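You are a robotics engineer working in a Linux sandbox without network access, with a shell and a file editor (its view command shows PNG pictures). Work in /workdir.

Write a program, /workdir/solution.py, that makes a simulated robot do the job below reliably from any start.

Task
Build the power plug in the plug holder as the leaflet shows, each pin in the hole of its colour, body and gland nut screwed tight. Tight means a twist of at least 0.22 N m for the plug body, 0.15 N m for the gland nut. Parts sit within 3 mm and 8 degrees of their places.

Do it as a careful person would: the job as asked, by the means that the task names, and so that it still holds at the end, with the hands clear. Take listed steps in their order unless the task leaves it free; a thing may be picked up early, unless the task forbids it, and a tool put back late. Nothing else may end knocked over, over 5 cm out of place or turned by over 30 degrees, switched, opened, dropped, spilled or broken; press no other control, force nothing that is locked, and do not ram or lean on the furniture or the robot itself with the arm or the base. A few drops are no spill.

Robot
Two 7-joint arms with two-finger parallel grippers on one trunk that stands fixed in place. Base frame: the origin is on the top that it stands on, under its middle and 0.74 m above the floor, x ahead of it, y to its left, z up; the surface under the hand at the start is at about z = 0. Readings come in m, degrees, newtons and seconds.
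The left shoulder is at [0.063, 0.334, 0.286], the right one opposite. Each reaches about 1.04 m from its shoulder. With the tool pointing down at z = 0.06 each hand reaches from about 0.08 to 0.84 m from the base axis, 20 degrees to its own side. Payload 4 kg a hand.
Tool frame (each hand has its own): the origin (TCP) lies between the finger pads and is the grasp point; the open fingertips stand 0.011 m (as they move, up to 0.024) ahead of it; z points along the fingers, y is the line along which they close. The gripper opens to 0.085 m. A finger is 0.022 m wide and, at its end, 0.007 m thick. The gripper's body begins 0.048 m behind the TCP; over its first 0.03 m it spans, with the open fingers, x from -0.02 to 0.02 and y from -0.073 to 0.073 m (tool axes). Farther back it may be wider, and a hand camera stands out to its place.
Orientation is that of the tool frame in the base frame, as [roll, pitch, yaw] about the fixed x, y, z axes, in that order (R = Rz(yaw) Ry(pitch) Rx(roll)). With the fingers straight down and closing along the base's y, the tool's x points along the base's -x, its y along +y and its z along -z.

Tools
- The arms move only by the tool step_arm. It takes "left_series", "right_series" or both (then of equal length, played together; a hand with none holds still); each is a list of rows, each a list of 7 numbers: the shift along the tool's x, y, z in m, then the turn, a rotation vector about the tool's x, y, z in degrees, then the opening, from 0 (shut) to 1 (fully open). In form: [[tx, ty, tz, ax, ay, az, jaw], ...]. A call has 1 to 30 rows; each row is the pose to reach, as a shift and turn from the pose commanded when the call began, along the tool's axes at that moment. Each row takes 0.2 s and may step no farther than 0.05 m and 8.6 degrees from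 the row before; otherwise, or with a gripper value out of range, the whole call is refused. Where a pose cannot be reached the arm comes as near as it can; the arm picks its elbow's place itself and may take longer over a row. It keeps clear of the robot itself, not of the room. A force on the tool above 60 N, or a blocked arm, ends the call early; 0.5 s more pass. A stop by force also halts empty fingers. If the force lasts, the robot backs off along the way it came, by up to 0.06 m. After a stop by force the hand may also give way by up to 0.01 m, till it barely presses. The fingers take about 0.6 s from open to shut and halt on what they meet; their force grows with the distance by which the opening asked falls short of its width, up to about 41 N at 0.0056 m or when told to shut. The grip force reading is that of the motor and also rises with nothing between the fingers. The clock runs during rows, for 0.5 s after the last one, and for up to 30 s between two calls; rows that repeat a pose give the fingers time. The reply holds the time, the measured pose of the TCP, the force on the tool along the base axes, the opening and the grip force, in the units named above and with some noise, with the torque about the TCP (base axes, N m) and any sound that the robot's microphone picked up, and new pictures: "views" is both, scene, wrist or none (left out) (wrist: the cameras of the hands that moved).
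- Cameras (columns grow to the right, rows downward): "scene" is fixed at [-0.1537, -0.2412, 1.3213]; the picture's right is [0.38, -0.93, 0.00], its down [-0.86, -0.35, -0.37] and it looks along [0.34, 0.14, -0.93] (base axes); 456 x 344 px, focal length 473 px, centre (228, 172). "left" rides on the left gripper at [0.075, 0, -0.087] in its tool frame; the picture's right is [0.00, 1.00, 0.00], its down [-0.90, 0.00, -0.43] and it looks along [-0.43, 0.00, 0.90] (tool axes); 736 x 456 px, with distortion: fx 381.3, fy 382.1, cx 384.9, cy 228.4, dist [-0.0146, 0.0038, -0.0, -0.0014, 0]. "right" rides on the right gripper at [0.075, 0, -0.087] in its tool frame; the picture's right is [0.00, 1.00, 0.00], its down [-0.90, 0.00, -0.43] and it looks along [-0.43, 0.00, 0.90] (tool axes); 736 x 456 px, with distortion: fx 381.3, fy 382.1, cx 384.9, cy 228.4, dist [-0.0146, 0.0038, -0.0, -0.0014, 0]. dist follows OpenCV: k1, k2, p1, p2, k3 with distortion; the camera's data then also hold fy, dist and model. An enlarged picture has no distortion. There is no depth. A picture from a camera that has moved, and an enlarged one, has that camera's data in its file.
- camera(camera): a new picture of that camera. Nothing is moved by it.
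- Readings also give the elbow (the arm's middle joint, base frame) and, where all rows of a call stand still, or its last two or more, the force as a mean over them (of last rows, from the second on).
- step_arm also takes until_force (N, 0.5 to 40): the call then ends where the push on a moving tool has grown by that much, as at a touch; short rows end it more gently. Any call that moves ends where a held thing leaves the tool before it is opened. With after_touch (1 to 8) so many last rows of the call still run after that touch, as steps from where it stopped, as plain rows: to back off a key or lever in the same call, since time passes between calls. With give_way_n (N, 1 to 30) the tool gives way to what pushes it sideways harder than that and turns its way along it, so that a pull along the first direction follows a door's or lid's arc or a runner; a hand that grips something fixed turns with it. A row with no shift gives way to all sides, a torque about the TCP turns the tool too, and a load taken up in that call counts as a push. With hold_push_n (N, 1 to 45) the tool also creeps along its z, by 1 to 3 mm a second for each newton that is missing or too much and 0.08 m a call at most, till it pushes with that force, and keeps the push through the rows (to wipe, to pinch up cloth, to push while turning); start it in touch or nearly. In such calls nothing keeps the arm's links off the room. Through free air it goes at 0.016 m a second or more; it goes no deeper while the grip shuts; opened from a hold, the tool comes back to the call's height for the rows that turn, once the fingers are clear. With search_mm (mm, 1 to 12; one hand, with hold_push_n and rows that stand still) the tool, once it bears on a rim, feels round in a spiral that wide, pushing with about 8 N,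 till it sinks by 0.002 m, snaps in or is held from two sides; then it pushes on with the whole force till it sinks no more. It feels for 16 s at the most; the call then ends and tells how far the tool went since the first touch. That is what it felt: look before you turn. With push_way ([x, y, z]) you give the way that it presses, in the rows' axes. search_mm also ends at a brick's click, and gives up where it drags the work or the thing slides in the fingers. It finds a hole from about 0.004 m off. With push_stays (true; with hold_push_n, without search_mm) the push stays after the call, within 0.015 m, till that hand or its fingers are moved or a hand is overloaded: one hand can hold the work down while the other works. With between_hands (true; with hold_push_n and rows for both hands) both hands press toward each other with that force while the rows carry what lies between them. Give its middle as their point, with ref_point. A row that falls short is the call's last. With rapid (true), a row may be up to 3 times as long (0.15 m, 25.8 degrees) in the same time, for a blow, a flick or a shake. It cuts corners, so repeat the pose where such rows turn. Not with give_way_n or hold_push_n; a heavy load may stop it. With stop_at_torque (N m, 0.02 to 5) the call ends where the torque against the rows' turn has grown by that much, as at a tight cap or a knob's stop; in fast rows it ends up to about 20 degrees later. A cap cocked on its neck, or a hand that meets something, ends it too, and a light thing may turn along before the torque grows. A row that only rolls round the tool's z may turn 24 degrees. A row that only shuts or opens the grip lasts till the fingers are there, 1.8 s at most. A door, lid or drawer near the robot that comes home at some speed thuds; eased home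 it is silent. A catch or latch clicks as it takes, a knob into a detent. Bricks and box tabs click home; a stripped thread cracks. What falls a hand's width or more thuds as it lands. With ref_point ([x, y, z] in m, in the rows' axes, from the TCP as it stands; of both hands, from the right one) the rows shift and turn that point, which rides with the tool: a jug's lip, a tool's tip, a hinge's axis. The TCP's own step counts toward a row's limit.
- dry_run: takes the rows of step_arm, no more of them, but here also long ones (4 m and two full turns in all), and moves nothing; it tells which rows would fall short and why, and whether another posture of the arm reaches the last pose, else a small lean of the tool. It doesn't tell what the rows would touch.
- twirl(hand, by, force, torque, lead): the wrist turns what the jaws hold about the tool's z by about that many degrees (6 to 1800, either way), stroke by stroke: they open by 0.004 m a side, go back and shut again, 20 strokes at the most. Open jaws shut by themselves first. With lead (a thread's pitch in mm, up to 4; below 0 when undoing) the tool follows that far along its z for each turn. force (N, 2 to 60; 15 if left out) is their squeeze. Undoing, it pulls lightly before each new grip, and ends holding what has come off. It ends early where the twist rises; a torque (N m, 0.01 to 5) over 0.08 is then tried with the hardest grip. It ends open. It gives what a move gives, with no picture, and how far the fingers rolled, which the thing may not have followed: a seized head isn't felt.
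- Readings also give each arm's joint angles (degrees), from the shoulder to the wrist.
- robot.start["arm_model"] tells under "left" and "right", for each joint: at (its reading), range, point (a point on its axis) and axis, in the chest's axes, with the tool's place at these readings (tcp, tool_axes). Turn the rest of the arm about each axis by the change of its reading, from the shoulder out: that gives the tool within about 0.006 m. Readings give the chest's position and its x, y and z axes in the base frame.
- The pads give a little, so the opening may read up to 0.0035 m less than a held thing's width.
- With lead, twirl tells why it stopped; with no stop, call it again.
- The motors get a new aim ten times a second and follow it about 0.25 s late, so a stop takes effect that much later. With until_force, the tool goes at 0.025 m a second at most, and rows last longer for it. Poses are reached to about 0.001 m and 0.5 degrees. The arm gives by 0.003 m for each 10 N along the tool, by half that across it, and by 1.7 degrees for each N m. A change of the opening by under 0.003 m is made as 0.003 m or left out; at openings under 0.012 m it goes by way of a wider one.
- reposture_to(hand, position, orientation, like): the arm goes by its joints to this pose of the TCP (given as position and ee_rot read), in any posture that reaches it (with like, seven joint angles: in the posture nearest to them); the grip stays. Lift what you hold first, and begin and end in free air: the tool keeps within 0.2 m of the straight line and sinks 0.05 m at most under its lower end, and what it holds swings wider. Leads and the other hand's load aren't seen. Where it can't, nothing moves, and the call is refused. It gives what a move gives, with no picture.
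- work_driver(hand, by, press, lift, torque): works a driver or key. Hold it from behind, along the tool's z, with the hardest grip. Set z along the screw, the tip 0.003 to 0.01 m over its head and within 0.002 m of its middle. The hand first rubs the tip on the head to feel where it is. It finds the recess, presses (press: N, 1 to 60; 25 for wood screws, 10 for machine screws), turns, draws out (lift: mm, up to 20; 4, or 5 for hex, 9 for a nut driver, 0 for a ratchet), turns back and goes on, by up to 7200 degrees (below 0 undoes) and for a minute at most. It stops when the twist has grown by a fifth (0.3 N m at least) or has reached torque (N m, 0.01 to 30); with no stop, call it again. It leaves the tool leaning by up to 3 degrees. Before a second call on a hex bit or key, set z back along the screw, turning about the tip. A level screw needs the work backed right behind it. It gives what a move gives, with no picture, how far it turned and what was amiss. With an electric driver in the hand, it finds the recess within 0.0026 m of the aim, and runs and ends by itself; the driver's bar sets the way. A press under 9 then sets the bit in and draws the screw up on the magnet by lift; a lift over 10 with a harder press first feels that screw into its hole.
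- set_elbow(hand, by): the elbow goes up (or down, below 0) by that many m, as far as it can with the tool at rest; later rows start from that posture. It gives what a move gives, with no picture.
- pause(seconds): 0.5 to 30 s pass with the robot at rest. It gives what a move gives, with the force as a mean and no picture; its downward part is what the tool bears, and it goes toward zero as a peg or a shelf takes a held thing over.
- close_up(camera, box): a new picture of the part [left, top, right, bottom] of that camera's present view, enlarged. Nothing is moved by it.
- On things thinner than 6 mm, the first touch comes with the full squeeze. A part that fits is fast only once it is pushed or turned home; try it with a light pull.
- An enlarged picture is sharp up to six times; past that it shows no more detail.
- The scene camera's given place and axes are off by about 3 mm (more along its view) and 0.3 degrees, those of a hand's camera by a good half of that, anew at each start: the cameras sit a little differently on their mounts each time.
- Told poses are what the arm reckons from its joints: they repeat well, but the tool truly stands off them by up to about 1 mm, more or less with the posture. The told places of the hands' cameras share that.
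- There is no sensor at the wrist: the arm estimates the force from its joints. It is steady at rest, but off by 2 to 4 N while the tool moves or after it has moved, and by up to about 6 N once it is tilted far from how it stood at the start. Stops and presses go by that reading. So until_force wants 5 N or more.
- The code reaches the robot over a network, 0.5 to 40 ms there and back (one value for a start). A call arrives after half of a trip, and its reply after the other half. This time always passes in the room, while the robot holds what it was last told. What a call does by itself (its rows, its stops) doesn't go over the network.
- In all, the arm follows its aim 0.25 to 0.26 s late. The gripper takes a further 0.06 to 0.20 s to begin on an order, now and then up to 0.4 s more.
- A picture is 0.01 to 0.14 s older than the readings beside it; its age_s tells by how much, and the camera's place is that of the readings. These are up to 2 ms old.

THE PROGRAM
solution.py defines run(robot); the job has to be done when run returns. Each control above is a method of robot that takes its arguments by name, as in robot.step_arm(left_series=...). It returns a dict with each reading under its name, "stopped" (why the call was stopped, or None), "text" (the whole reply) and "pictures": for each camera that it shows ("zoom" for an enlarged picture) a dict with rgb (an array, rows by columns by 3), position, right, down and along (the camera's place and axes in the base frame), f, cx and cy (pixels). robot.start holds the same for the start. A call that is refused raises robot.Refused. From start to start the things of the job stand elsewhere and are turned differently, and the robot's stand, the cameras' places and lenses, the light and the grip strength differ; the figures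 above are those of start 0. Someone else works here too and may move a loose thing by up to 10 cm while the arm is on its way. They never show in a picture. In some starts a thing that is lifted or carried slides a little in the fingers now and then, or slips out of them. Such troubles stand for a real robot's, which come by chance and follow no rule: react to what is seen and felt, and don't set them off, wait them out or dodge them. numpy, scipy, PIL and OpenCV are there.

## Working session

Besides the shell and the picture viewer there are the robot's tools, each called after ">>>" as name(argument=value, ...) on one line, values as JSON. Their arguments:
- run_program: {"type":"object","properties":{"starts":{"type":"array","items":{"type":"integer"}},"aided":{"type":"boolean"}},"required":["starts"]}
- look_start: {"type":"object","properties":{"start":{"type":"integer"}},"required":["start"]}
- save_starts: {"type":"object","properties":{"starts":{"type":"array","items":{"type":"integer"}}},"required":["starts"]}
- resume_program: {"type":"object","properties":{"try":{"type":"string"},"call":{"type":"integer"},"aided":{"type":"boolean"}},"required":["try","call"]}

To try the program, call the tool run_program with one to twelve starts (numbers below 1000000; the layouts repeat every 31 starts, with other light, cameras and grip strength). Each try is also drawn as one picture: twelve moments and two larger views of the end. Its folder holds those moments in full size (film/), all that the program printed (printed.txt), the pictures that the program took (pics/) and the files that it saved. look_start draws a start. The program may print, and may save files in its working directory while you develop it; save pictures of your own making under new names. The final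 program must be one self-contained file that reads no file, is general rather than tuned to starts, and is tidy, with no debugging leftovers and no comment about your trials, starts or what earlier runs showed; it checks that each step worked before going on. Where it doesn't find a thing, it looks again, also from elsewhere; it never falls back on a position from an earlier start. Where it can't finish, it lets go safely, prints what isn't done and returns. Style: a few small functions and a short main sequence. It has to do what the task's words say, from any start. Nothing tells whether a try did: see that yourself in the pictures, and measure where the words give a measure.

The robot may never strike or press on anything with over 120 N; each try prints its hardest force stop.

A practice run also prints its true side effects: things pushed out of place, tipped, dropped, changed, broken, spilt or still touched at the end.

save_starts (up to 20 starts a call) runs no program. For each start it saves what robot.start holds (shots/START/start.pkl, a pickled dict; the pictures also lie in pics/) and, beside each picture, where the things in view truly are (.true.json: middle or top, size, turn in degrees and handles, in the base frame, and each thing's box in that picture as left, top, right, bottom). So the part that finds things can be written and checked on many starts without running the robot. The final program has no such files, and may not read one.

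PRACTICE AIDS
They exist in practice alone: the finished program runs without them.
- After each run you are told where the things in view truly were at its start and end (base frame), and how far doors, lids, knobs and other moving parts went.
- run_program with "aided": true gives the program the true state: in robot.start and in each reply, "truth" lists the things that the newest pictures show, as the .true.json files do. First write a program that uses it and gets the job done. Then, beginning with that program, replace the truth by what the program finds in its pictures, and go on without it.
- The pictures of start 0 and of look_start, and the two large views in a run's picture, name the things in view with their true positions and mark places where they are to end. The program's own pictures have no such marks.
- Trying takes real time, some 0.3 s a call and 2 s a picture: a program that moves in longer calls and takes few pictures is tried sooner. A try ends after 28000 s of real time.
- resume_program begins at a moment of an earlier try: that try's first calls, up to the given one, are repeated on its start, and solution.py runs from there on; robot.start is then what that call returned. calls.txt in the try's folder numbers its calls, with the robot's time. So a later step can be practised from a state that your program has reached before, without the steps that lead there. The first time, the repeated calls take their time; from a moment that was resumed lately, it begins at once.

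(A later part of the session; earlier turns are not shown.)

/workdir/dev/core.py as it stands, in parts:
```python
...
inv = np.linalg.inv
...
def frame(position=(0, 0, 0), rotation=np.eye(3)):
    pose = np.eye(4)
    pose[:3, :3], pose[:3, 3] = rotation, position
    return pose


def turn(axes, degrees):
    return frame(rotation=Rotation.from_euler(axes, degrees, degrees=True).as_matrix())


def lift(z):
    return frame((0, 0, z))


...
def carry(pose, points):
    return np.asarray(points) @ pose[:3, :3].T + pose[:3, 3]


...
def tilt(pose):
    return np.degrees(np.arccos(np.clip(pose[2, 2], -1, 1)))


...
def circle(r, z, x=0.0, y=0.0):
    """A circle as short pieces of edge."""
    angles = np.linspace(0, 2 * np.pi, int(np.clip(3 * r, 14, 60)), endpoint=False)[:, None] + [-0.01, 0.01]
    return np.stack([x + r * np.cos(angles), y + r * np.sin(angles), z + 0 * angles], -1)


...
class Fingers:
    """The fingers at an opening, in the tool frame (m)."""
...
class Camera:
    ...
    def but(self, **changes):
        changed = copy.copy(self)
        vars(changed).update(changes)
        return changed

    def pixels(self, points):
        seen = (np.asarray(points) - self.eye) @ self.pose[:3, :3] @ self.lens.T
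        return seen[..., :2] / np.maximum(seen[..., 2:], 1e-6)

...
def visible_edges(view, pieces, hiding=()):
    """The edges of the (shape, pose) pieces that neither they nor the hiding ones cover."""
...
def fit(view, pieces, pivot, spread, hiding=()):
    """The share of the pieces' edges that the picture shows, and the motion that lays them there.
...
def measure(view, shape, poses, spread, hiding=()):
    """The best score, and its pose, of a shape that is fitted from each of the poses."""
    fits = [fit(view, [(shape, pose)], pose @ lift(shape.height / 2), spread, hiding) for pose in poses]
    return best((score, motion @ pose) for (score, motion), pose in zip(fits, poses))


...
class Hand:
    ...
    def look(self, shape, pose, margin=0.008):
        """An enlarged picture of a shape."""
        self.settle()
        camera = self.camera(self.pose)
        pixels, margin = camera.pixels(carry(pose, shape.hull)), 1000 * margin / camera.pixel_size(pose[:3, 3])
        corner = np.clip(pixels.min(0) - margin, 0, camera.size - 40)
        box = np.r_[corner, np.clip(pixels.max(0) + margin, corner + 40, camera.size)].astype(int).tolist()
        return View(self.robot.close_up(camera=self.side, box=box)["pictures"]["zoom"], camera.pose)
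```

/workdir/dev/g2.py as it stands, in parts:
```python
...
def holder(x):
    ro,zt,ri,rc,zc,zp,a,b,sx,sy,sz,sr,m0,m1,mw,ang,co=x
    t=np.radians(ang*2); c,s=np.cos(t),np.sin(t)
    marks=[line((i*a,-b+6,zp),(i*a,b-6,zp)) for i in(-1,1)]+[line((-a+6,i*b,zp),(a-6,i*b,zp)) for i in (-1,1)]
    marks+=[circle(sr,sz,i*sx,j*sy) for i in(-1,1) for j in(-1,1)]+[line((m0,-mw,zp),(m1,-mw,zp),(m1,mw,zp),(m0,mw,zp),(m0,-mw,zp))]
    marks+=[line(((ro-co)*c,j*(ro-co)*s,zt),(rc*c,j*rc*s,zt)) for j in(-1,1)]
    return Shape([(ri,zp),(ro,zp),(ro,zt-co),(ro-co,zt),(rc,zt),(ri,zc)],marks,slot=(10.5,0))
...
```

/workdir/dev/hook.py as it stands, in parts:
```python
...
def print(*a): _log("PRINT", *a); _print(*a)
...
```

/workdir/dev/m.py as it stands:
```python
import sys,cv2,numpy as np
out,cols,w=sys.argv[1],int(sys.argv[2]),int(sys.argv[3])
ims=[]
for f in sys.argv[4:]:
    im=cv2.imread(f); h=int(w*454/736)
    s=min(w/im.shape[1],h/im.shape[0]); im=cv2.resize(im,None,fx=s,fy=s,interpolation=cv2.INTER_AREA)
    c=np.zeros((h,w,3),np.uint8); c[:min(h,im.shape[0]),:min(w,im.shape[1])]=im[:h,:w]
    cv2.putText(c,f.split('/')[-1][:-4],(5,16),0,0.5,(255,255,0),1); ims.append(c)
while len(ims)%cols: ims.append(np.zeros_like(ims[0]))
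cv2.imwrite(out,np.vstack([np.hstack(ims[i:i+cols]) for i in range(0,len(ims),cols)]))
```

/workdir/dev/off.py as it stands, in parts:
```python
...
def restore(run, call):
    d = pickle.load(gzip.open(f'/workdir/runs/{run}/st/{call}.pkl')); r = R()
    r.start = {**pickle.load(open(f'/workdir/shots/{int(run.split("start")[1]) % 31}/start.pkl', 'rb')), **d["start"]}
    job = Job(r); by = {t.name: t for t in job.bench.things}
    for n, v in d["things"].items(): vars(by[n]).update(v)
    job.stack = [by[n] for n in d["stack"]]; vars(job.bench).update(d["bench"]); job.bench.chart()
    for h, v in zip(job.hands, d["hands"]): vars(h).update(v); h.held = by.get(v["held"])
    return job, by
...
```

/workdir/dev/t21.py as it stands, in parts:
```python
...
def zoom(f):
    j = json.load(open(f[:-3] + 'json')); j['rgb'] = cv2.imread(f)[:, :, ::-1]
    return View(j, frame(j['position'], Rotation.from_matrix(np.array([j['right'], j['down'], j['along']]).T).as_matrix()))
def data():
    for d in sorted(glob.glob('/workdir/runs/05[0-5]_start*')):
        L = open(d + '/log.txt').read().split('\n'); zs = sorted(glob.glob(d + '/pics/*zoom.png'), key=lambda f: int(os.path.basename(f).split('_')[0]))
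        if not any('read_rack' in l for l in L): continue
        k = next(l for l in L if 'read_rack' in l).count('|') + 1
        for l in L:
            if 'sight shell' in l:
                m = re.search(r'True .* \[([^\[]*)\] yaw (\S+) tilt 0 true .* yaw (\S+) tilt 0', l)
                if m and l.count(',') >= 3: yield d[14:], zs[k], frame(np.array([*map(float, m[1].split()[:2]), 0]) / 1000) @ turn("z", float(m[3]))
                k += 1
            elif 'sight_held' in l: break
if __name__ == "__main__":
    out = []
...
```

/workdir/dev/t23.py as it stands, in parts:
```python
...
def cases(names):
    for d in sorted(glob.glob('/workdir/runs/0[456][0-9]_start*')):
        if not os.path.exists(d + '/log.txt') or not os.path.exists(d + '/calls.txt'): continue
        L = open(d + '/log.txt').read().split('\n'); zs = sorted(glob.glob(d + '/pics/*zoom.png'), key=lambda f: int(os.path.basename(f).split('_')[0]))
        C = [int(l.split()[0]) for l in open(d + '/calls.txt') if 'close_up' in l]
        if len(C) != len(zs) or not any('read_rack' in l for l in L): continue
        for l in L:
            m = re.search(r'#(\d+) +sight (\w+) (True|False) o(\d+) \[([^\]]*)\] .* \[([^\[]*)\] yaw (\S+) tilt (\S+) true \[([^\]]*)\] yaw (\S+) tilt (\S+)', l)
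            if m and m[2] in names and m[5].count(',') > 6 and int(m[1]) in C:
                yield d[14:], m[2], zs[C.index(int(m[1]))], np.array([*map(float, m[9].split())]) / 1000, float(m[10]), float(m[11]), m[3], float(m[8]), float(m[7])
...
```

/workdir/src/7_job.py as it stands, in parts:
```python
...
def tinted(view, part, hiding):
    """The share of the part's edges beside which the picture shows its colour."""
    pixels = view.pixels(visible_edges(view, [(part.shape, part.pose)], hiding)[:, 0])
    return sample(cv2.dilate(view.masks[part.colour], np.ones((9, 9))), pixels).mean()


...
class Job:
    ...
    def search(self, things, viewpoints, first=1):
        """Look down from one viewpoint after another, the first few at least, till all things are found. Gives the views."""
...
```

>>> run_program(starts=[104,105,106,107,108,109,110,111,112,113], aided=true)

```text
start 104: the program ran to its end; ended at 2642 s after 1319 calls; force stops 0; side effects: none; picture: runs/062_start104/film.png
truly, at the start (base frame, m): plug shell middle [0.318, 0.188, 0.032], turned 169.0 degrees; contact carrier middle [0.148, 0.269, 0.015], turned -93.0 degrees; green contact pin middle [0.18, -0.198, 0.049], turned -90.0 degrees; black contact pin middle [0.18, -0.236, 0.048], turned -90.0 degrees; blue contact pin middle [0.18, -0.16, 0.048], turned -90.0 degrees; sealing ring middle [0.278, 0.07, 0.004], turned -124.0 degrees; clamping cage middle [0.072, -0.048, 0.012], turned -136.0 degrees; cable grommet middle [0.183, 0.078, 0.013], turned 34.0 degrees; plug body middle [0.265, 0.479, 0.03], turned 24.0 degrees; gland nut middle [0.053, 0.12, 0.017], turned -89.0 degrees; parts carton middle [0.555, -0.29, 0.075], turned -92.0 degrees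; parts carton middle [0.555, 0.51, 0.075], turned -87.0 degrees; leaflet middle [0.554, 0.132, 0.133], turned -92.0 degrees
truly, at the end (base frame, m): plug shell middle [0.188, 0.175, 0.042], turned -91.0 degrees; contact carrier middle [0.188, 0.175, 0.069], turned -91.0 degrees; green contact pin middle [0.174, 0.175, 0.062], turned 60.0 degrees; brown contact pin middle [0.184, 0.16, 0.063], turned 177.0 degrees; black contact pin middle [0.201, 0.165, 0.063], turned -79.0 degrees; grey contact pin middle [0.202, 0.183, 0.063], turned -62.0 degrees; blue contact pin middle [0.185, 0.189, 0.063], turned 8.0 degrees; pin retainer middle [0.189, 0.174, 0.092], turned -164.0 degrees; sealing ring middle [0.189, 0.175, 0.061], turned -112.0 degrees; clamping cage middle [0.19, 0.175, 0.141], turned -40.0 degrees; cable grommet middle [0.19, 0.175, 0.149], turned 24.0 degrees; plug body middle [0.19, 0.175, 0.104], turned 166.0 degrees; gland nut middle [0.19, 0.175, 0.15], turned 38.0 degrees

start 105: the program ran to its end; ended at 6546 s after 2975 calls; force stops 0; side effects: none; picture: runs/062_start105/film.png
truly, at the start (base frame, m): plug shell middle [0.186, -0.158, 0.032], turned 103.0 degrees; contact carrier middle [0.076, 0.096, 0.015], turned -140.0 degrees; green contact pin middle [0.18, -0.398, 0.049], turned -90.0 degrees; pin retainer middle [0.243, 0.148, 0.006], turned -125.0 degrees; sealing ring middle [0.39, 0.218, 0.004], turned -1.0 degrees; clamping cage middle [0.27, -0.515, 0.012], turned 171.0 degrees; cable grommet middle [0.078, -0.096, 0.013], turned -97.0 degrees; plug body middle [0.324, 0.046, 0.03], turned 155.0 degrees; gland nut middle [0.268, -0.168, 0.017], turned -10.0 degrees; leaflet middle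 [0.536, -0.102, 0.133], turned -105.0 degrees; parts carton middle [0.555, -0.49, 0.075], turned -92.0 degrees; parts carton middle [0.555, 0.31, 0.075], turned -87.0 degrees
truly, at the end (base frame, m): plug shell middle [0.188, -0.025, 0.042], turned -91.0 degrees; contact carrier middle [0.189, -0.025, 0.069], turned -93.0 degrees; green contact pin middle [0.175, -0.025, 0.062], turned -148.0 degrees; brown contact pin middle [0.185, -0.04, 0.063], turned -107.0 degrees; black contact pin middle [0.202, -0.034, 0.063], turned -153.0 degrees; grey contact pin middle [0.203, -0.017, 0.063], turned -90.0 degrees; blue contact pin middle [0.187, -0.01, 0.063], turned -73.0 degrees; pin retainer middle [0.19, -0.025, 0.092], turned -165.0 degrees; sealing ring middle [0.19, -0.024, 0.061], turned -4.0 degrees; clamping cage middle [0.27, -0.515, 0.012], turned 171.0 degrees; cable grommet middle [0.078, -0.096, 0.013], turned -97.0 degrees; plug body middle [-0.087, 0.017, 0.029], turned -67.0 degrees; gland nut middle [0.268, -0.168, 0.017], turned -10.0 degrees

start 106: the program ran to its end; ended at 2873 s after 1219 calls; force stops 0; side effects: none; picture: runs/062_start106/film.png
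truly, at the start (base frame, m): plug shell middle [0.102, 0.031, 0.032], turned -87.0 degrees; contact carrier middle [0.133, 0.212, 0.015], turned 92.0 degrees; pin retainer middle [0.207, 0.489, 0.006], turned -82.0 degrees; sealing ring middle [0.266, 0.369, 0.004], turned -82.0 degrees; clamping cage middle [0.123, -0.09, 0.012], turned -75.0 degrees; cable grommet middle [0.387, 0.048, 0.013], turned -137.0 degrees; plug body middle [0.365, 0.256, 0.03], turned 178.0 degrees; gland nut middle [0.33, -0.299, 0.017], turned -107.0 degrees; leaflet middle [0.598, 0.02, 0.133], turned -84.0 degrees; parts carton middle [0.605, -0.39, 0.075], turned -92.0 degrees
truly, at the end (base frame, m): plug shell middle [0.239, 0.075, 0.042], turned -90.0 degrees; contact carrier middle [0.225, 0.057, 0.089], turned -92.0 degrees; pin retainer middle [0.207, 0.489, 0.006], turned -82.0 degrees; sealing ring middle [0.266, 0.369, 0.004], turned -82.0 degrees; clamping cage middle [0.123, -0.09, 0.012], turned -75.0 degrees; cable grommet middle [0.387, 0.048, 0.013], turned -137.0 degrees; plug body middle [0.365, 0.256, 0.03], turned 178.0 degrees; gland nut middle [0.33, -0.299, 0.017], turned -107.0 degrees

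start 107: the program ran to its end; ended at 2022 s after 1171 calls; force stops 0; side effects: none; picture: runs/062_start107/film.png
truly, at the start (base frame, m): plug shell middle [0.413, 0.314, 0.032], turned 48.0 degrees; contact carrier middle [0.22, 0.405, 0.015], turned -132.0 degrees; green contact pin middle [0.28, -0.298, 0.049], turned -90.0 degrees; brown contact pin middle [0.28, -0.184, 0.048], turned -90.0 degrees; black contact pin middle [0.28, -0.336, 0.048], turned -90.0 degrees; grey contact pin middle [0.28, -0.222, 0.048], turned -90.0 degrees; blue contact pin middle [0.28, -0.26, 0.048], turned -90.0 degrees; pin retainer middle [0.215, -0.034, 0.006], turned 146.0 degrees; sealing ring middle [0.442, 0.0, 0.004], turned 1.0 degrees; clamping cage middle [0.108, -0.055, 0.012], turned 150.0 degrees; cable grommet middle [0.38, -0.291, 0.013], turned -89.0 degrees; plug body middle [0.114, 0.047, 0.03], turned -175.0 degrees; gland nut middle [0.335, -0.436, 0.017], turned 84.0 degrees; leaflet middle [0.634, -0.001, 0.133], turned -103.0 degrees; parts carton middle [0.655, -0.39, 0.075], turned -92.0 degrees
truly, at the end (base frame, m): plug shell middle [0.288, 0.075, 0.042], turned -91.0 degrees; brown contact pin middle [0.285, 0.062, 0.063], turned 31.0 degrees; black contact pin middle [0.302, 0.067, 0.063], turned -71.0 degrees; pin retainer middle [0.29, 0.076, 0.092], turned -163.0 degrees; sealing ring middle [0.29, 0.076, 0.061], turned -25.0 degrees; clamping cage middle [0.166, 0.067, 0.012], turned -33.0 degrees; cable grommet middle [0.29, 0.075, 0.141], turned -103.0 degrees; plug body middle [0.29, 0.075, 0.104], turned 0.0 degrees; gland nut middle [0.335, -0.436, 0.017], turned 84.0 degrees

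start 108: the program ran to its end; ended at 8641 s after 4182 calls; force stops 0; side effects: none; picture: runs/062_start108/film.png
truly, at the start (base frame, m): plug shell middle [0.13, 0.115, 0.032], turned -93.0 degrees; contact carrier middle [0.197, 0.646, 0.015], turned 46.0 degrees; green contact pin middle [0.23, -0.148, 0.049], turned -90.0 degrees; pin retainer middle [0.363, 0.453, 0.006], turned -9.0 degrees; sealing ring middle [0.36, 0.149, 0.004], turned -170.0 degrees; clamping cage middle [0.189, -0.147, 0.012], turned 16.0 degrees; cable grommet middle [0.397, 0.216, 0.013], turned 98.0 degrees; plug body middle [0.34, 0.35, 0.03], turned 121.0 degrees; gland nut middle [0.264, 0.074, 0.017], turned 86.0 degrees; leaflet middle [0.609, 0.162, 0.133], turned -90.0 degrees; parts carton middle [0.605, -0.24, 0.075], turned -92.0 degrees; parts carton middle [0.605, 0.56, 0.075], turned -87.0 degrees
truly, at the end (base frame, m): plug shell middle [0.239, 0.225, 0.042], turned -92.0 degrees; contact carrier middle [0.239, 0.224, 0.069], turned -93.0 degrees; green contact pin middle [0.225, 0.225, 0.062], turned -38.0 degrees; brown contact pin middle [0.235, 0.21, 0.063], turned -88.0 degrees; black contact pin middle [0.296, 0.105, 0.005], turned -125.0 degrees; grey contact pin middle [0.253, 0.232, 0.063], turned -47.0 degrees; blue contact pin middle [0.237, 0.239, 0.063], turned -33.0 degrees; pin retainer middle [0.24, 0.224, 0.092], turned -21.0 degrees; sealing ring middle [0.227, 0.227, 0.091], turned -149.0 degrees; clamping cage middle [0.189, -0.147, 0.012], turned 16.0 degrees; cable grommet middle [0.397, 0.216, 0.013], turned 98.0 degrees; plug body middle [0.34, 0.35, 0.03], turned 121.0 degrees; gland nut middle [0.294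, 0.023, 0.017], turned 94.0 degrees

start 109: the program ran to its end; ended at 1610 s after 854 calls; force stops 0; side effects: none; picture: runs/062_start109/film.png
truly, at the start (base frame, m): plug shell middle [0.283, 0.234, 0.032], turned 33.0 degrees; contact carrier middle [0.177, 0.073, 0.015], turned 75.0 degrees; green contact pin middle [0.28, -0.298, 0.049], turned -90.0 degrees; brown contact pin middle [0.28, -0.184, 0.048], turned -90.0 degrees; black contact pin middle [0.28, -0.336, 0.048], turned -90.0 degrees; grey contact pin middle [0.28, -0.222, 0.048], turned -90.0 degrees; blue contact pin middle [0.28, -0.26, 0.048], turned -90.0 degrees; pin retainer middle [0.047, 0.163, 0.006], turned 109.0 degrees; sealing ring middle [0.375, 0.125, 0.004], turned 126.0 degrees; clamping cage middle [0.156, -0.049, 0.012], turned 47.0 degrees; cable grommet middle [0.355, -0.226, 0.013], turned 161.0 degrees; plug body middle [0.408, 0.229, 0.03], turned 132.0 degrees; gland nut middle [0.155, -0.284, 0.017], turned 64.0 degrees; leaflet middle [0.613, 0.024, 0.133], turned -95.0 degrees; parts carton middle [0.655, -0.39, 0.075], turned -92.0 degrees
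truly, at the end (base frame, m): plug shell middle [0.288, 0.075, 0.042], turned -90.0 degrees; contact carrier middle [0.288, 0.075, 0.069], turned -90.0 degrees; green contact pin middle [0.274, 0.076, 0.062], turned -77.0 degrees; brown contact pin middle [0.284, 0.061, 0.063], turned -33.0 degrees; black contact pin middle [0.301, 0.067, 0.063], turned -4.0 degrees; grey contact pin middle [0.301, 0.084, 0.063], turned -97.0 degrees; blue contact pin middle [0.284, 0.09, 0.063], turned -96.0 degrees; pin retainer middle [0.289, 0.076, 0.092], turned 126.0 degrees; sealing ring middle [0.289, 0.075, 0.061], turned 101.0 degrees; clamping cage middle [0.29, 0.075, 0.141], turned 114.0 degrees; cable grommet middle [0.289, 0.076, 0.149], turned -178.0 degrees; plug body middle [0.29, 0.075, 0.104], turned -56.0 degrees; gland nut middle [0.29, 0.075, 0.15], turned -101.0 degrees

start 110: the program ran to its end; ended at 7006 s after 3465 calls; force stops 0; side effects: none; picture: runs/062_start110/film.png
truly, at the start (base frame, m): plug shell middle [0.257, 0.193, 0.032], turned -11.0 degrees; contact carrier middle [0.394, 0.113, 0.015], turned -58.0 degrees; green contact pin middle [0.28, -0.298, 0.049], turned -90.0 degrees; brown contact pin middle [0.28, -0.184, 0.048], turned -90.0 degrees; black contact pin middle [0.28, -0.336, 0.048], turned -90.0 degrees; grey contact pin middle [0.28, -0.222, 0.048], turned -90.0 degrees; blue contact pin middle [0.28, -0.26, 0.048], turned -90.0 degrees; pin retainer middle [0.2, -0.019, 0.006], turned 153.0 degrees; sealing ring middle [0.24, 0.326, 0.004], turned 51.0 degrees; clamping cage middle [0.39, -0.219, 0.012], turned -149.0 degrees; cable grommet middle [0.405, -0.273, 0.013], turned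 141.0 degrees; plug body middle [0.469, -0.03, 0.03], turned 87.0 degrees; gland nut middle [0.249, -0.107, 0.017], turned 99.0 degrees; parts carton middle [0.655, -0.39, 0.075], turned -92.0 degrees; leaflet middle [0.658, 0.007, 0.133], turned -89.0 degrees; parts carton middle [0.655, 0.41, 0.075], turned -87.0 degrees
truly, at the end (base frame, m): plug shell middle [0.289, 0.075, 0.042], turned -90.0 degrees; contact carrier middle [0.289, 0.074, 0.069], turned -89.0 degrees; green contact pin middle [0.275, 0.074, 0.062], turned -89.0 degrees; brown contact pin middle [0.286, 0.06, 0.063], turned -104.0 degrees; black contact pin middle [0.302, 0.066, 0.063], turned 0.0 degrees; grey contact pin middle [0.302, 0.083, 0.063], turned -89.0 degrees; blue contact pin middle [0.285, 0.089, 0.063], turned -60.0 degrees; pin retainer middle [0.29, 0.074, 0.092], turned -161.0 degrees; sealing ring middle [0.295, 0.051, 0.084], turned 18.0 degrees; clamping cage middle [0.39, -0.219, 0.012], turned -149.0 degrees; cable grommet middle [0.405, -0.273, 0.013], turned 141.0 degrees; plug body middle [0.469, -0.03, 0.03], turned 87.0 degrees; gland nut middle [0.249, -0.107, 0.017], turned 99.0 degrees

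start 111: the program ran to its end; ended at 1320 s after 719 calls; force stops 0; side effects: none; picture: runs/062_start111/film.png
truly, at the start (base frame, m): plug shell middle [0.183, 0.32, 0.032], turned -85.0 degrees; contact carrier middle [0.263, 0.017, 0.015], turned -165.0 degrees; pin retainer middle [0.375, 0.321, 0.006], turned 62.0 degrees; sealing ring middle [0.29, 0.524, 0.004], turned -68.0 degrees; clamping cage middle [0.049, -0.142, 0.012], turned 125.0 degrees; cable grommet middle [0.472, 0.091, 0.013], turned 100.0 degrees; plug body middle [0.387, 0.2, 0.03], turned 91.0 degrees; gland nut middle [0.074, 0.08, 0.017], turned -108.0 degrees; leaflet middle [0.605, 0.059, 0.133], turned -88.0 degrees; parts carton middle [0.605, -0.34, 0.075], turned -92.0 degrees; parts carton middle [0.605, 0.46, 0.075], turned -87.0 degrees
truly, at the end (base frame, m): plug shell middle [0.238, 0.125, 0.042], turned -90.0 degrees; contact carrier middle [0.238, 0.125, 0.069], turned -91.0 degrees; green contact pin middle [0.225, 0.125, 0.062], turned -89.0 degrees; brown contact pin middle [0.234, 0.111, 0.063], turned -108.0 degrees; black contact pin middle [0.252, 0.116, 0.063], turned -89.0 degrees; grey contact pin middle [0.252, 0.133, 0.063], turned 118.0 degrees; blue contact pin middle [0.235, 0.139, 0.063], turned -48.0 degrees; pin retainer middle [0.24, 0.125, 0.092], turned -164.0 degrees; sealing ring middle [0.24, 0.125, 0.061], turned -152.0 degrees; cable grommet middle [0.239, 0.125, 0.149], turned 130.0 degrees; plug body middle [0.24, 0.125, 0.104], turned 2.0 degrees; gland nut middle [0.24, 0.125, 0.15], turned 27.0 degrees

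start 112: the program ran to its end; ended at 1923 s after 1085 calls; force stops 0; side effects: none; picture: runs/062_start112/film.png
truly, at the start (base frame, m): plug shell middle [0.214, 0.144, 0.032], turned -167.0 degrees; contact carrier middle [0.335, 0.064, 0.015], turned 130.0 degrees; pin retainer middle [0.277, 0.25, 0.006], turned -165.0 degrees; sealing ring middle [0.129, -0.059, 0.004], turned 172.0 degrees; clamping cage middle [0.304, -0.397, 0.012], turned 122.0 degrees; cable grommet middle [0.289, -0.136, 0.013], turned -70.0 degrees; plug body middle [0.087, 0.088, 0.03], turned 179.0 degrees; gland nut middle [0.149, -0.165, 0.017], turned -15.0 degrees; leaflet middle [0.527, -0.057, 0.133], turned -100.0 degrees; parts carton middle [0.605, -0.44, 0.075], turned -92.0 degrees
truly, at the end (base frame, m): plug shell middle [0.238, 0.025, 0.042], turned -91.0 degrees; brown contact pin middle [0.234, 0.012, 0.063], turned -80.0 degrees; pin retainer middle [0.239, 0.026, 0.092], turned -165.0 degrees; sealing ring middle [0.24, 0.025, 0.061], turned -170.0 degrees; clamping cage middle [0.242, 0.14, 0.014], turned -171.0 degrees; cable grommet middle [0.24, 0.025, 0.141], turned -8.0 degrees; plug body middle [0.24, 0.025, 0.104], turned -79.0 degrees; gland nut middle [0.149, -0.165, 0.017], turned -15.0 degrees

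start 113: the program ran to its end; ended at 980 s after 472 calls; force stops 0; side effects: none; picture: runs/062_start113/film.png
truly, at the start (base frame, m): plug shell middle [0.119, 0.084, 0.032], turned -4.0 degrees; contact carrier middle [0.358, 0.13, 0.015], turned 54.0 degrees; green contact pin middle [0.23, -0.248, 0.049], turned -90.0 degrees; brown contact pin middle [0.23, -0.134, 0.048], turned -90.0 degrees; black contact pin middle [0.23, -0.286, 0.048], turned -90.0 degrees; grey contact pin middle [0.23, -0.172, 0.048], turned -90.0 degrees; blue contact pin middle [0.23, -0.21, 0.048], turned -90.0 degrees; pin retainer middle [0.391, 0.36, 0.006], turned -56.0 degrees; sealing ring middle [0.335, -0.096, 0.004], turned -72.0 degrees; clamping cage middle [0.273, -0.249, 0.012], turned -109.0 degrees; cable grommet middle [0.145, 0.01, 0.013], turned 106.0 degrees; plug body middle [0.196, 0.279, 0.03], turned 68.0 degrees; gland nut middle [0.282, 0.018, 0.017], turned -61.0 degrees; leaflet middle [0.537, 0.069, 0.133], turned -99.0 degrees; parts carton middle [0.605, -0.34, 0.075], turned -92.0 degrees
truly, at the end (base frame, m): plug shell middle [0.246, 0.116, 0.056], turned -99.0 degrees; contact carrier middle [0.358, 0.13, 0.015], turned 54.0 degrees; green contact pin middle [0.23, -0.248, 0.049], turned -90.0 degrees; brown contact pin middle [0.23, -0.134, 0.048], turned -90.0 degrees; black contact pin middle [0.23, -0.286, 0.048], turned -90.0 degrees; grey contact pin middle [0.23, -0.172, 0.048], turned -90.0 degrees; blue contact pin middle [0.23, -0.21, 0.048], turned -90.0 degrees; pin retainer middle [0.391, 0.36, 0.006], turned -56.0 degrees; sealing ring middle [0.335, -0.096, 0.004], turned -72.0 degrees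; clamping cage middle [0.273, -0.249, 0.012], turned -109.0 degrees; cable grommet middle [0.145, 0.01, 0.013], turned 106.0 degrees; plug body middle [0.196, 0.279, 0.03], turned 68.0 degrees; gland nut middle [0.282, 0.018, 0.017], turned -61.0 degrees
```

```bash
cd /workdir && cat > dev/s2.py <<'EOF'
import sys,glob,re
for d in sorted(sum((glob.glob(f'runs/{a}*') for a in sys.argv[1:]),[])):
    L=open(d+'/log.txt').read().split('\n'); print('==',d)
    idx=[i for i,l in enumerate(L) if 'STATE build_in' in l]+[len(L)]
    for a,b in zip(idx,idx[1:]):
        seg=L[a:b]; out=[]
        if not any('PRINT' in l or 'DROP' in l for l in seg): continue
        for l in seg:
            n=re.search(r'#(\d+)',l); n=n[1] if n else ''
            t=re.search(r'true \[([^\]]*)\] yaw \S+ tilt (\S+)',l); t=f"<{' '.join(t[1].replace('.',' ').split())} t{t[2]}>" if t else ''
            if 'DROP' in l: out.append('DROP'+l.split('DROP')[1].replace(' off the plug','')+f' #{n}')
            elif 'slipped' in l and (not out or not out[-1].startswith('DROP')): out.append(f'SLIP #{n}')
            elif ' check ' in l: out.append('ck'+('?' if 'TROUBLE' in l else '+' if ' True' in l else '-'+t))
            elif ' search ' in l: out.append('S'+l.split('search ')[1].split()[0]+('x' if 'NONE' in l else '')+t)
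            elif ' sight ' in l: out.append('.' if ' True' in l else 'x')
            elif 'let_go' in l: out.append('put')
            elif ' draw ' in l and 'STATE' not in l: out.append('draw')
            elif 'unhook ' in l and 'STATE' not in l: out.append('unhook')
            elif 'missed' in l: out.append('miss')
            elif "go in" in l: out.append('nogo')
            elif 'Not done' in l or 'LOST' in l: out.append('FAIL '+l.split('because')[-1][:50])
        last=None; o2=[]
        for o in out:
            m=re.search(r'<.*>',o)
            if m:
                if m[0]==last: o=o.replace(m[0],'')
                last=m[0]
            o2.append(o)
        s=' '.join(o2).replace('. .','..').replace('. .','..').replace('x x','xx').replace('x x','xx')
        print(' ',seg[0].split('build_in')[1], s if len(s)<330 else s[:270]+' ... '+s[-60:])
EOF
python3 dev/s2.py 062
```

```text
== runs/062_start104
   shell .... SLIP #57 S1<394 222 28 t89> ... SLIP #76 SLIP #76 S1<387 263 32 t0> ... put ck+
   carrier .... DROP carrier 18 mm #126 ck? S8<174 167 89 t0> ... S1 draw S8 xxx S12 xxx S12x ck- ... put ck+
   brown pin .. DROP brown pin 16 mm #425 ck-<69 178 5 t86> ... S1 draw S1 ... put ... put ck+
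   retainer .... DROP retainer 14 mm #614 ck? S11<197 187 111 t0> xxx S11 xxx S10 xxx S11 xxx S12x ck- ... put ck+
   ring ... SLIP #972 S1<284 71 4 t0> ... put ck-<191 176 81 t15> unhook ck-<189 175 70 t12> unhook ck+
   body ... DROP body 20 mm #1057 ck? S1<386 348 30 t90> ... put ... SLIP #1105 S1<324 95 30 t90> ... put ck+ ck+
   grommet ... SLIP #1222 S1<109 158 13 t0> ... put ck+
== runs/062_start105
   shell ... DROP shell 23 mm #64 ck? S1<151 63 28 t89> ... put .... put ck+
   carrier .... DROP carrier 9 mm #147 ck? S9<189 -28 83 t37> .. S1 x S8 .. x S8 .. x draw S8 x .. draw S8 x . x .. miss S9 xxx S9 xxx S12 xx . x S12 xx . x S12 xxx S12 xxx S12x ck- x .... miss .... put ck+
   body ... SLIP #1187 S1<274 -243 30 t90> ... DROP body 23 mm #1208 ck? S12<-87 17 29 t108> xxx S12 xxx S11 xxx S12x ck? S12 xxx S12 xxx S11 xxx S12x draw S11 xx . S1 x S10 xxx S11 xx . x S12 xxx S12x ck? S12 xxx S12 xxx S11 xxx S12x draw S11 xxx S11 xxx S12 xxx S12x ck? S12 x ... [-87.  17.  29.] yaw - FAIL  the body could not be built in.
== runs/062_start106
   carrier ... DROP carrier 23 mm #81 ck? S9<225 57 89 t0> . x . x S9 . x . x S9 . x . x S9 xx . S1 . xxx S11 xx . draw S11 . x . draw S12 xxx S9 . x . x S9 . x . x S9 . x . x S10 . x . x S9 . x . x S10 . x . x S10 . x . x S10 . x . x S11 xxx S11 . x . x S12 . x . x S9 . x . FAIL  ... [225.  57.  89.] ya FAIL  the carrier could not be built in.
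== runs/062_start107
   carrier .... DROP carrier 13 mm #83 ck-<287 74 83 t45> ..... put ck+
   brown pin .. DROP brown pin 10 mm #165 ck-<255 207 5 t86> .. S1 draw S1 ... put ... SLIP #231 xxx S1<411 175 5 t86> ... put ... put ck+
   grey pin .. DROP grey pin 22 mm #331 ck? S2<218 6 12 t100> .. S1 draw S2<219 8 12 t99> ... draw S1<223 18 11 t98> ... draw S1<161 81 5 t87> ... put ck+
   retainer .... DROP retainer 3 mm #494 ck-<292 77 111 t0> ... put ck+
   body ... put ... DROP body 8 mm #610 ck+ ck+
   cage ... DROP cage 12 mm #665 ck+
   grommet ... SLIP #688 S1<288 -38 13 t0> .. x S1<336 -88 13 t0> ... put ck-<291 74 141 t0> ... miss ..... miss .................................................. miss ... x S12<291 73 141 t5> S2 S12x ck- ... put ck-<290 75 141 t5> ................... FAIL 2013.8 #1168 LOST gromm ... [290.  75. 141.] ya FAIL  the grommet could not be built in.
== runs/062_start108
   shell .... DROP shell 12 mm #60 ck? S12x<233 220 54 t64> ck? S12x ck? S12x ck? S12x ck? S12x ck- ..... put .... put ck+
   carrier .... SLIP #469 S1<192 645 15 t0> .... DROP carrier 12 mm #495 ck? S7<237 225 82 t45> ... S1 draw S8 xxx S8 . x . draw S11 .. x . x . x . x ..... x S11 S11 x . x draw S12x ck- x ......... miss .... put .... put ck+
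   black pin .. DROP black pin 8 mm #1087 ck? S6<263 204 66 t18> S7 xxx S6 x .. S1 draw S7 xxx S9 ... draw S7 S7 S11 x . xx S8 S6 S9 S7 S11 x . x draw S8 .. draw S5 xxx S5 . xx draw S11 xxx S7 xx . draw S6 .. draw S5 .. draw S7 xx . draw S6 xxx S7 . xx FAIL 4444.9 #2056 LOST black pin true [263. 204.  66.] 
   ring ... DROP ring 15 mm #2164 ck? S11<227 227 91 t55> xxx S12 xxx S12 xxx S12x ck? S11 xxx S12 xxx S12 xxx S12x draw S11 xxx S12 xxx S12 xxx S12x ck? S11 xxx S12 xxx S12 xxx S12x draw S11 xxx S12 xxx S12 xxx S12x ck? S11 xxx S12 xxx S12 xxx S12x draw S11 xxx S12 xxx S12 xxx ... [227. 227.  91.] yaw 1 FAIL  the ring could not be built in.
== runs/062_start109
   shell .... DROP shell 9 mm #54 ck? S12x<281 80 54 t59> ck? S12x ck? S12x ck- ..... put .... put ck+
   blue pin .. DROP blue pin 17 mm #459 ck? S1<187 181 5 t86> ... put ck+
   retainer .... DROP retainer 17 mm #520 ck? S12x<279 85 111 t0> ck- .... put ck+
   nut ... DROP nut 3 mm #808 ck+ ck+
== runs/062_start110
   shell .... DROP shell 10 mm #54 ck? S12x<288 66 53 t49> ck- x .... put .... put ck+
   carrier .... DROP carrier 11 mm #208 ck-<292 76 85 t40> ............... x S9 . x .. x S12 xxx S10 xxx S9 . x .. x S12x ck? S12 xxx S12x draw S10 . x .. x S12 x .. S1 draw S9 ... x S12x ck? S12x draw S7 . x ... miss S9 ... draw S10 xxx S12x ck- x .... put xx . x S1<419 74 15 t0> .... put ck+
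   ring ... DROP ring 24 mm #1519 S11<295 51 84 t70> xxx S12 xxx S12x ck? S11 xxx S12 xxx S12x draw S11 xxx S12 xxx S12 xxx S12x ck? S11 xxx S12 xxx S12x draw S11 xxx S12 xxx S12x ck? S11 xxx S12 xxx S12x draw S11 xxx S12 xxx S12 xxx S12x ck? S11 xxx S12 xxx S12x draw S11 xxx S ... [295.  51.  84.] yaw - FAIL  the ring could not be built in.
== runs/062_start111
   shell ... x S1<210 391 32 t0> .... DROP shell 11 mm #82 ck? S12x<241 110 66 t0> ck- ... put ck+
   grey pin .. DROP grey pin 25 mm #296 ck-<237 -6 5 t86> .. S1 draw S1 ... put ... put ck+
   retainer .... DROP retainer 23 mm #412 ck? S1<131 154 6 t0> ... put ck+
   grommet ... DROP grommet 8 mm #617 ck-<235 117 165 t0> ... put ck+
== runs/062_start112
   shell .... DROP shell 23 mm #56 ck? S11<207 42 50 t28> x .... put ck+
   blue pin .. DROP blue pin 26 mm #287 ck? S1<102 22 5 t86> . S1 draw S1<136 26 5 t87> . draw S1<133 25 5 t87> ... put ... put ck+
   retainer ... x S1<178 257 6 t0> .... DROP retainer 27 mm #421 ck? S1<362 80 6 t0> .... put ck+
   cage ... DROP cage 14 mm #614 ck+
   grommet ... DROP grommet 24 mm #638 ck? S2<486 494 13 t82> .. S1 draw S1<479 495 13 t82> . draw S1<476 495 13 t82> .. draw S1<469 494 13 t82> .. draw S1<431 472 13 t82> .... SLIP #782 SLIP #782 S1<347 181 13 t180> .... put .... put ck-<241 25 141 t0> ... put ck-<240 25 141 t2>  ... [240.  25. 141.] ya FAIL  the grommet could not be built in.
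== runs/062_start113
   shell ... x S1<145 164 32 t0> .... DROP shell 5 mm #74 ck? S12x<246 116 56 t56> ck? S12x ck? S12x ck? S12x ck? S12x ck? S12x ck? FAIL  964.7 #468 LOST shell true [246. 116.  56.] yaw 1 FAIL  the shell doesn't show on the plug.
```

```bash
cd /workdir && for s in 104 107 109 111 112; do grep -E "check (cage|\w+ pin)" runs/062_start$s/log.txt | grep -E "cage|False" | sed -E 's/\[[^]]*\] \[[^]]*\] true/ true/' | cut -c1-220 | sed "s/^/$s /"; done; python3 dev/m.py dev/a.png 4 360 $(for s in 104 107 112 109; do ls runs/062_start$s/*check_cage*; done) $(for s in 104 107 111; do o=$(grep -E "check \w+ pin False" runs/062_start$s/log.txt | head -1 | grep -oE " o[0-9]+" | head -1 | tr -d ' o'); ls runs/062_start$s/o$(printf %03d $o)_*; done) $(ls runs/062_start104/*check_grey*)
```

```text
104  870.7 #433 check brown pin False  o103 [0.19, 0.22, 0.14, 0.15, 0.39, 0.14, 0.18, 0.12, 0.16, 0.11, 0.26, 0.14, 0.12, 0.08, 0.19]  true [ 69. 178.   5.] yaw -52 tilt 86 [1.0s]
104 2366.2 #1202 check cage True tint 0.91 absent gromm 0.42 tint 0.46 o275 [0.41, 0.47, 0.26]  true [189. 175. 141.] yaw -130 tilt 0 [1.6s]
107  279.2 #173 check brown pin False  o44 [0.15, 0.18, 0.13, 0.24, 0.41, 0.21, 0.19, 0.29, 0.2, 0.24, 0.3, 0.2, 0.17, 0.35, 0.17]  true [255. 207.   5.] yaw -77 tilt 86 [1.1s]
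107 1218.0 #673 check cage True tint 0.86 absent gromm 0.23 tint 0.23 o152 [0.3, 0.22, 0.15]  true [166.  67.  12.] yaw -123 tilt 0 [1.8s]
109 1390.9 #766 check cage True tint 0.92 absent gromm 0.47 tint 0.42 o184 [0.36, 0.37, 0.26]  true [290.  74. 141.] yaw 24 tilt 0 [1.9s]
111  503.6 #304 check grey pin False  o76 [0.11, 0.21, 0.25, 0.16, 0.22, 0.2, 0.43, 0.2, 0.27, 0.11, 0.16, 0.25, 0.24, 0.2, 0.19]  true [237.  -6.   5.] yaw -117 tilt 86 [1.2s]
111 1052.0 #601 check cage True tint 0.92 absent gromm 0.19 tint 0.51 o144 [0.41, 0.43, 0.2]  true [240. 125. 141.] yaw 71 tilt 0 [1.9s]
112 1096.1 #622 check cage True tint 0.75 absent gromm 0.19 tint 0.43 o145 [0.31, 0.28, 0.12]  true [242. 140.  14.] yaw 99 tilt 90 [2.0s]
```

View /workdir/dev/a.png

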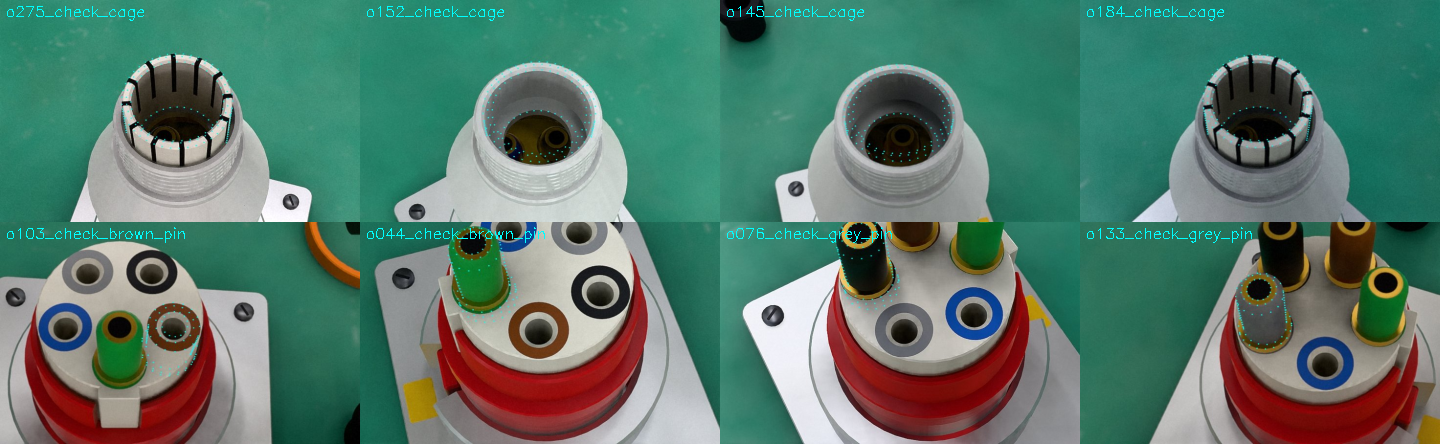

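```bash
cd /workdir/dev && cat > t26.py <<'EOF'
from t21 import *
def cases(pat):
    for d in sorted(glob.glob(f'/workdir/runs/{pat}')):
        L = open(d + '/log.txt').read().split('\n'); zs = sorted(glob.glob(d + '/pics/*zoom.png'), key=lambda f: int(os.path.basename(f).split('_')[0]))
        C = [int(l.split()[0]) for l in open(d + '/calls.txt') if 'close_up' in l]; count = {}
        for i, l in enumerate(L):
            m = re.search(r'#(\d+) +check (TROUBLE the )?([a-z ]+?) (doesn|False)', l)
            if not m or ' | ' not in l or 'pin' in m[3]: continue
            t = next(x for x in (re.search(r'true \[([^\]]*)\] yaw (\S+) tilt (\S+)', k) for k in L[i:]) if x)
            count[m[3]] = count.get(m[3], 0) + 1
            if count[m[3]] <= 3 and os.path.exists(f'{d}/st/{m[1]}.pkl'):
                yield d[14:], int(m[1]), m[3], zs[C.index(int(m[1]))], np.array([*map(float, t[1].split())]) / 1000, float(t[3])
def load(case):
    run, call, name, f, c, tl = case; job, by = restore(run, call); v = zoom(f); p = by[name]
    fingers = [(Fingers(0.085), v.pose @ inv(Hand.CAMERA))]
    s, motion = fit(v, job.pieces, job.holder.pose, [4, 4, 3, 0.3, 0.3, 1], fingers)
    v = v.but(pose=inv(motion) @ v.pose)
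    return job, p, v, fingers + job.pieces
def show(v, shape, pose, text, hiding=()):
    im = v.rgb[:, :, ::-1].copy()
    for u in v.pixels(visible_edges(v, [(shape, pose)], hiding).mean(1)): cv2.circle(im, tuple(np.int32(u * 8)), 14, (255, 255, 0), -1, cv2.LINE_AA, 3)
    im = cv2.resize(im[::-1, ::-1], (300, 186), interpolation=cv2.INTER_AREA); cv2.putText(im, text, (3, 12), 0, 0.4, (0, 255, 255), 1); return im
def sheet(ims, cols=5, out='a.png'):
    while len(ims) % cols: ims.append(0 * ims[0])
    cv2.imwrite(out, np.vstack([np.hstack(ims[i:i + cols]) for i in range(0, len(ims), cols)]))
def aslant(part, top):
    shape = part.shape; poses = []
    for angle in range(0, 91 if shape.height < shape.radius else 181, STEP):
        for yaw in np.linspace(0, 360, max(1, round(360 / STEP * np.sin(np.radians(angle)))), endpoint=False):
            pose = turn("yz", [angle, yaw]) @ lift(-shape.height / 2)
            poses.append(frame((*part.place[:2, 3], top - 0.008 - carry(pose, shape.hull)[:, 2].min() * (1 - 0.5 * np.sin(np.radians(angle))))) @ pose)
    return poses
STEP = 22
if __name__ == "__main__":
    import time; ims = []; K = list(cases('062*'))[int(sys.argv[1])::2]
    for case in K:
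        job, p, v, hiding = load(case); t0 = time.time(); out = []
        for pose in aslant(p, job.top):
            s, p.pose = measure(v, p.shape.plain, [pose], [12, 12, 12, 8, 8, 0.01], hiding)
            s, p.pose = measure(v, p.shape.plain, [p.pose], [3, 3, 3, 5, 5, 0.01], hiding) if s > 0.2 else (s, p.pose)
            out.append((s, tinted(v, p, hiding) if s > 0.2 else 0, np.linalg.norm(p.centre - case[4]) * 1000, tilt(p.pose), p.pose))
        out.sort(key=lambda o: -o[0] * o[1]); good = [o for o in out if o[2] < 7]; bad = [o for o in out if o[2] > 10]
        f = lambda o: f"{o[0][0]:.2f} tint {o[0][1]:.2f} err {o[0][2]:.0f} tilt {o[0][3]:.0f}" if o else "none"
        print(case[0][9:], case[2], f"t{case[5]:.0f}", "| right", f(good), "| wrong", f(bad), f"{time.time() - t0:.0f}s", flush=True)
        ims.append(show(v, p.shape.plain, out[0][4], f"{case[0][9:]} {f(out)}", hiding))
    sheet(ims, out=f'a{sys.argv[1]}.png')
EOF
(timeout 570 python3 t26.py 0 > t26_0.txt & timeout 570 python3 t26.py 1 > t26_1.txt; wait; sort t26_?.txt; python3 -c "
import cv2,numpy as np; cv2.imwrite('a.png', np.vstack([cv2.imread('a0.png'), cv2.imread('a1.png')]))")
```

```text
104 carrier t0 | right 0.66 tint 0.98 err 6 tilt 35 | wrong 0.62 tint 0.98 err 19 tilt 142 3s
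104 retainer t0 | right 0.84 tint 1.00 err 1 tilt 0 | wrong 0.39 tint 0.88 err 17 tilt 77 3s
105 body t108 | right none | wrong 0.61 tint 0.77 err 270 tilt 85 13s
105 body t108 | right none | wrong 0.61 tint 0.78 err 270 tilt 85 14s
105 body t108 | right none | wrong 0.61 tint 0.79 err 270 tilt 85 13s
105 carrier t37 | right 0.61 tint 0.96 err 7 tilt 27 | wrong 0.57 tint 0.82 err 19 tilt 11 3s
108 carrier t45 | right 0.82 tint 0.99 err 2 tilt 134 | wrong 0.52 tint 0.96 err 11 tilt 38 3s
108 shell t64 | right 0.58 tint 0.98 err 3 tilt 64 | wrong 0.36 tint 0.91 err 14 tilt 137 8s
108 shell t64 | right 0.59 tint 0.98 err 3 tilt 64 | wrong 0.29 tint 0.94 err 10 tilt 49 9s
108 shell t64 | right 0.60 tint 0.98 err 3 tilt 64 | wrong 0.34 tint 0.90 err 20 tilt 63 8s
109 retainer t0 | right 0.87 tint 0.97 err 1 tilt 0 | wrong 0.40 tint 0.88 err 24 tilt 89 3s
109 shell t59 | right 0.59 tint 0.99 err 2 tilt 59 | wrong 0.33 tint 0.97 err 13 tilt 112 7s
109 shell t59 | right 0.59 tint 1.00 err 1 tilt 59 | wrong 0.30 tint 0.97 err 13 tilt 112 8s
109 shell t59 | right 0.60 tint 1.00 err 2 tilt 59 | wrong 0.31 tint 0.96 err 13 tilt 111 8s
110 carrier t40 | right 0.66 tint 1.00 err 1 tilt 135 | wrong 0.58 tint 0.95 err 12 tilt 141 3s
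110 carrier t40 | right 0.66 tint 1.00 err 1 tilt 136 | wrong 0.52 tint 1.00 err 18 tilt 142 3s
110 carrier t40 | right 0.67 tint 1.00 err 1 tilt 136 | wrong 0.56 tint 0.94 err 11 tilt 139 3s
110 shell t49 | right 0.68 tint 1.00 err 4 tilt 49 | wrong 0.48 tint 1.00 err 18 tilt 81 8s
111 shell t0 | right 0.58 tint 0.99 err 2 tilt 0 | wrong 0.45 tint 0.83 err 31 tilt 90 8s
113 shell t56 | right 0.72 tint 1.00 err 4 tilt 56 | wrong 0.42 tint 0.88 err 21 tilt 98 8s
113 shell t56 | right 0.73 tint 1.00 err 3 tilt 56 | wrong 0.39 tint 0.89 err 21 tilt 99 9s
113 shell t56 | right 0.73 tint 1.00 err 4 tilt 56 | wrong 0.39 tint 0.89 err 22 tilt 99 8s
```

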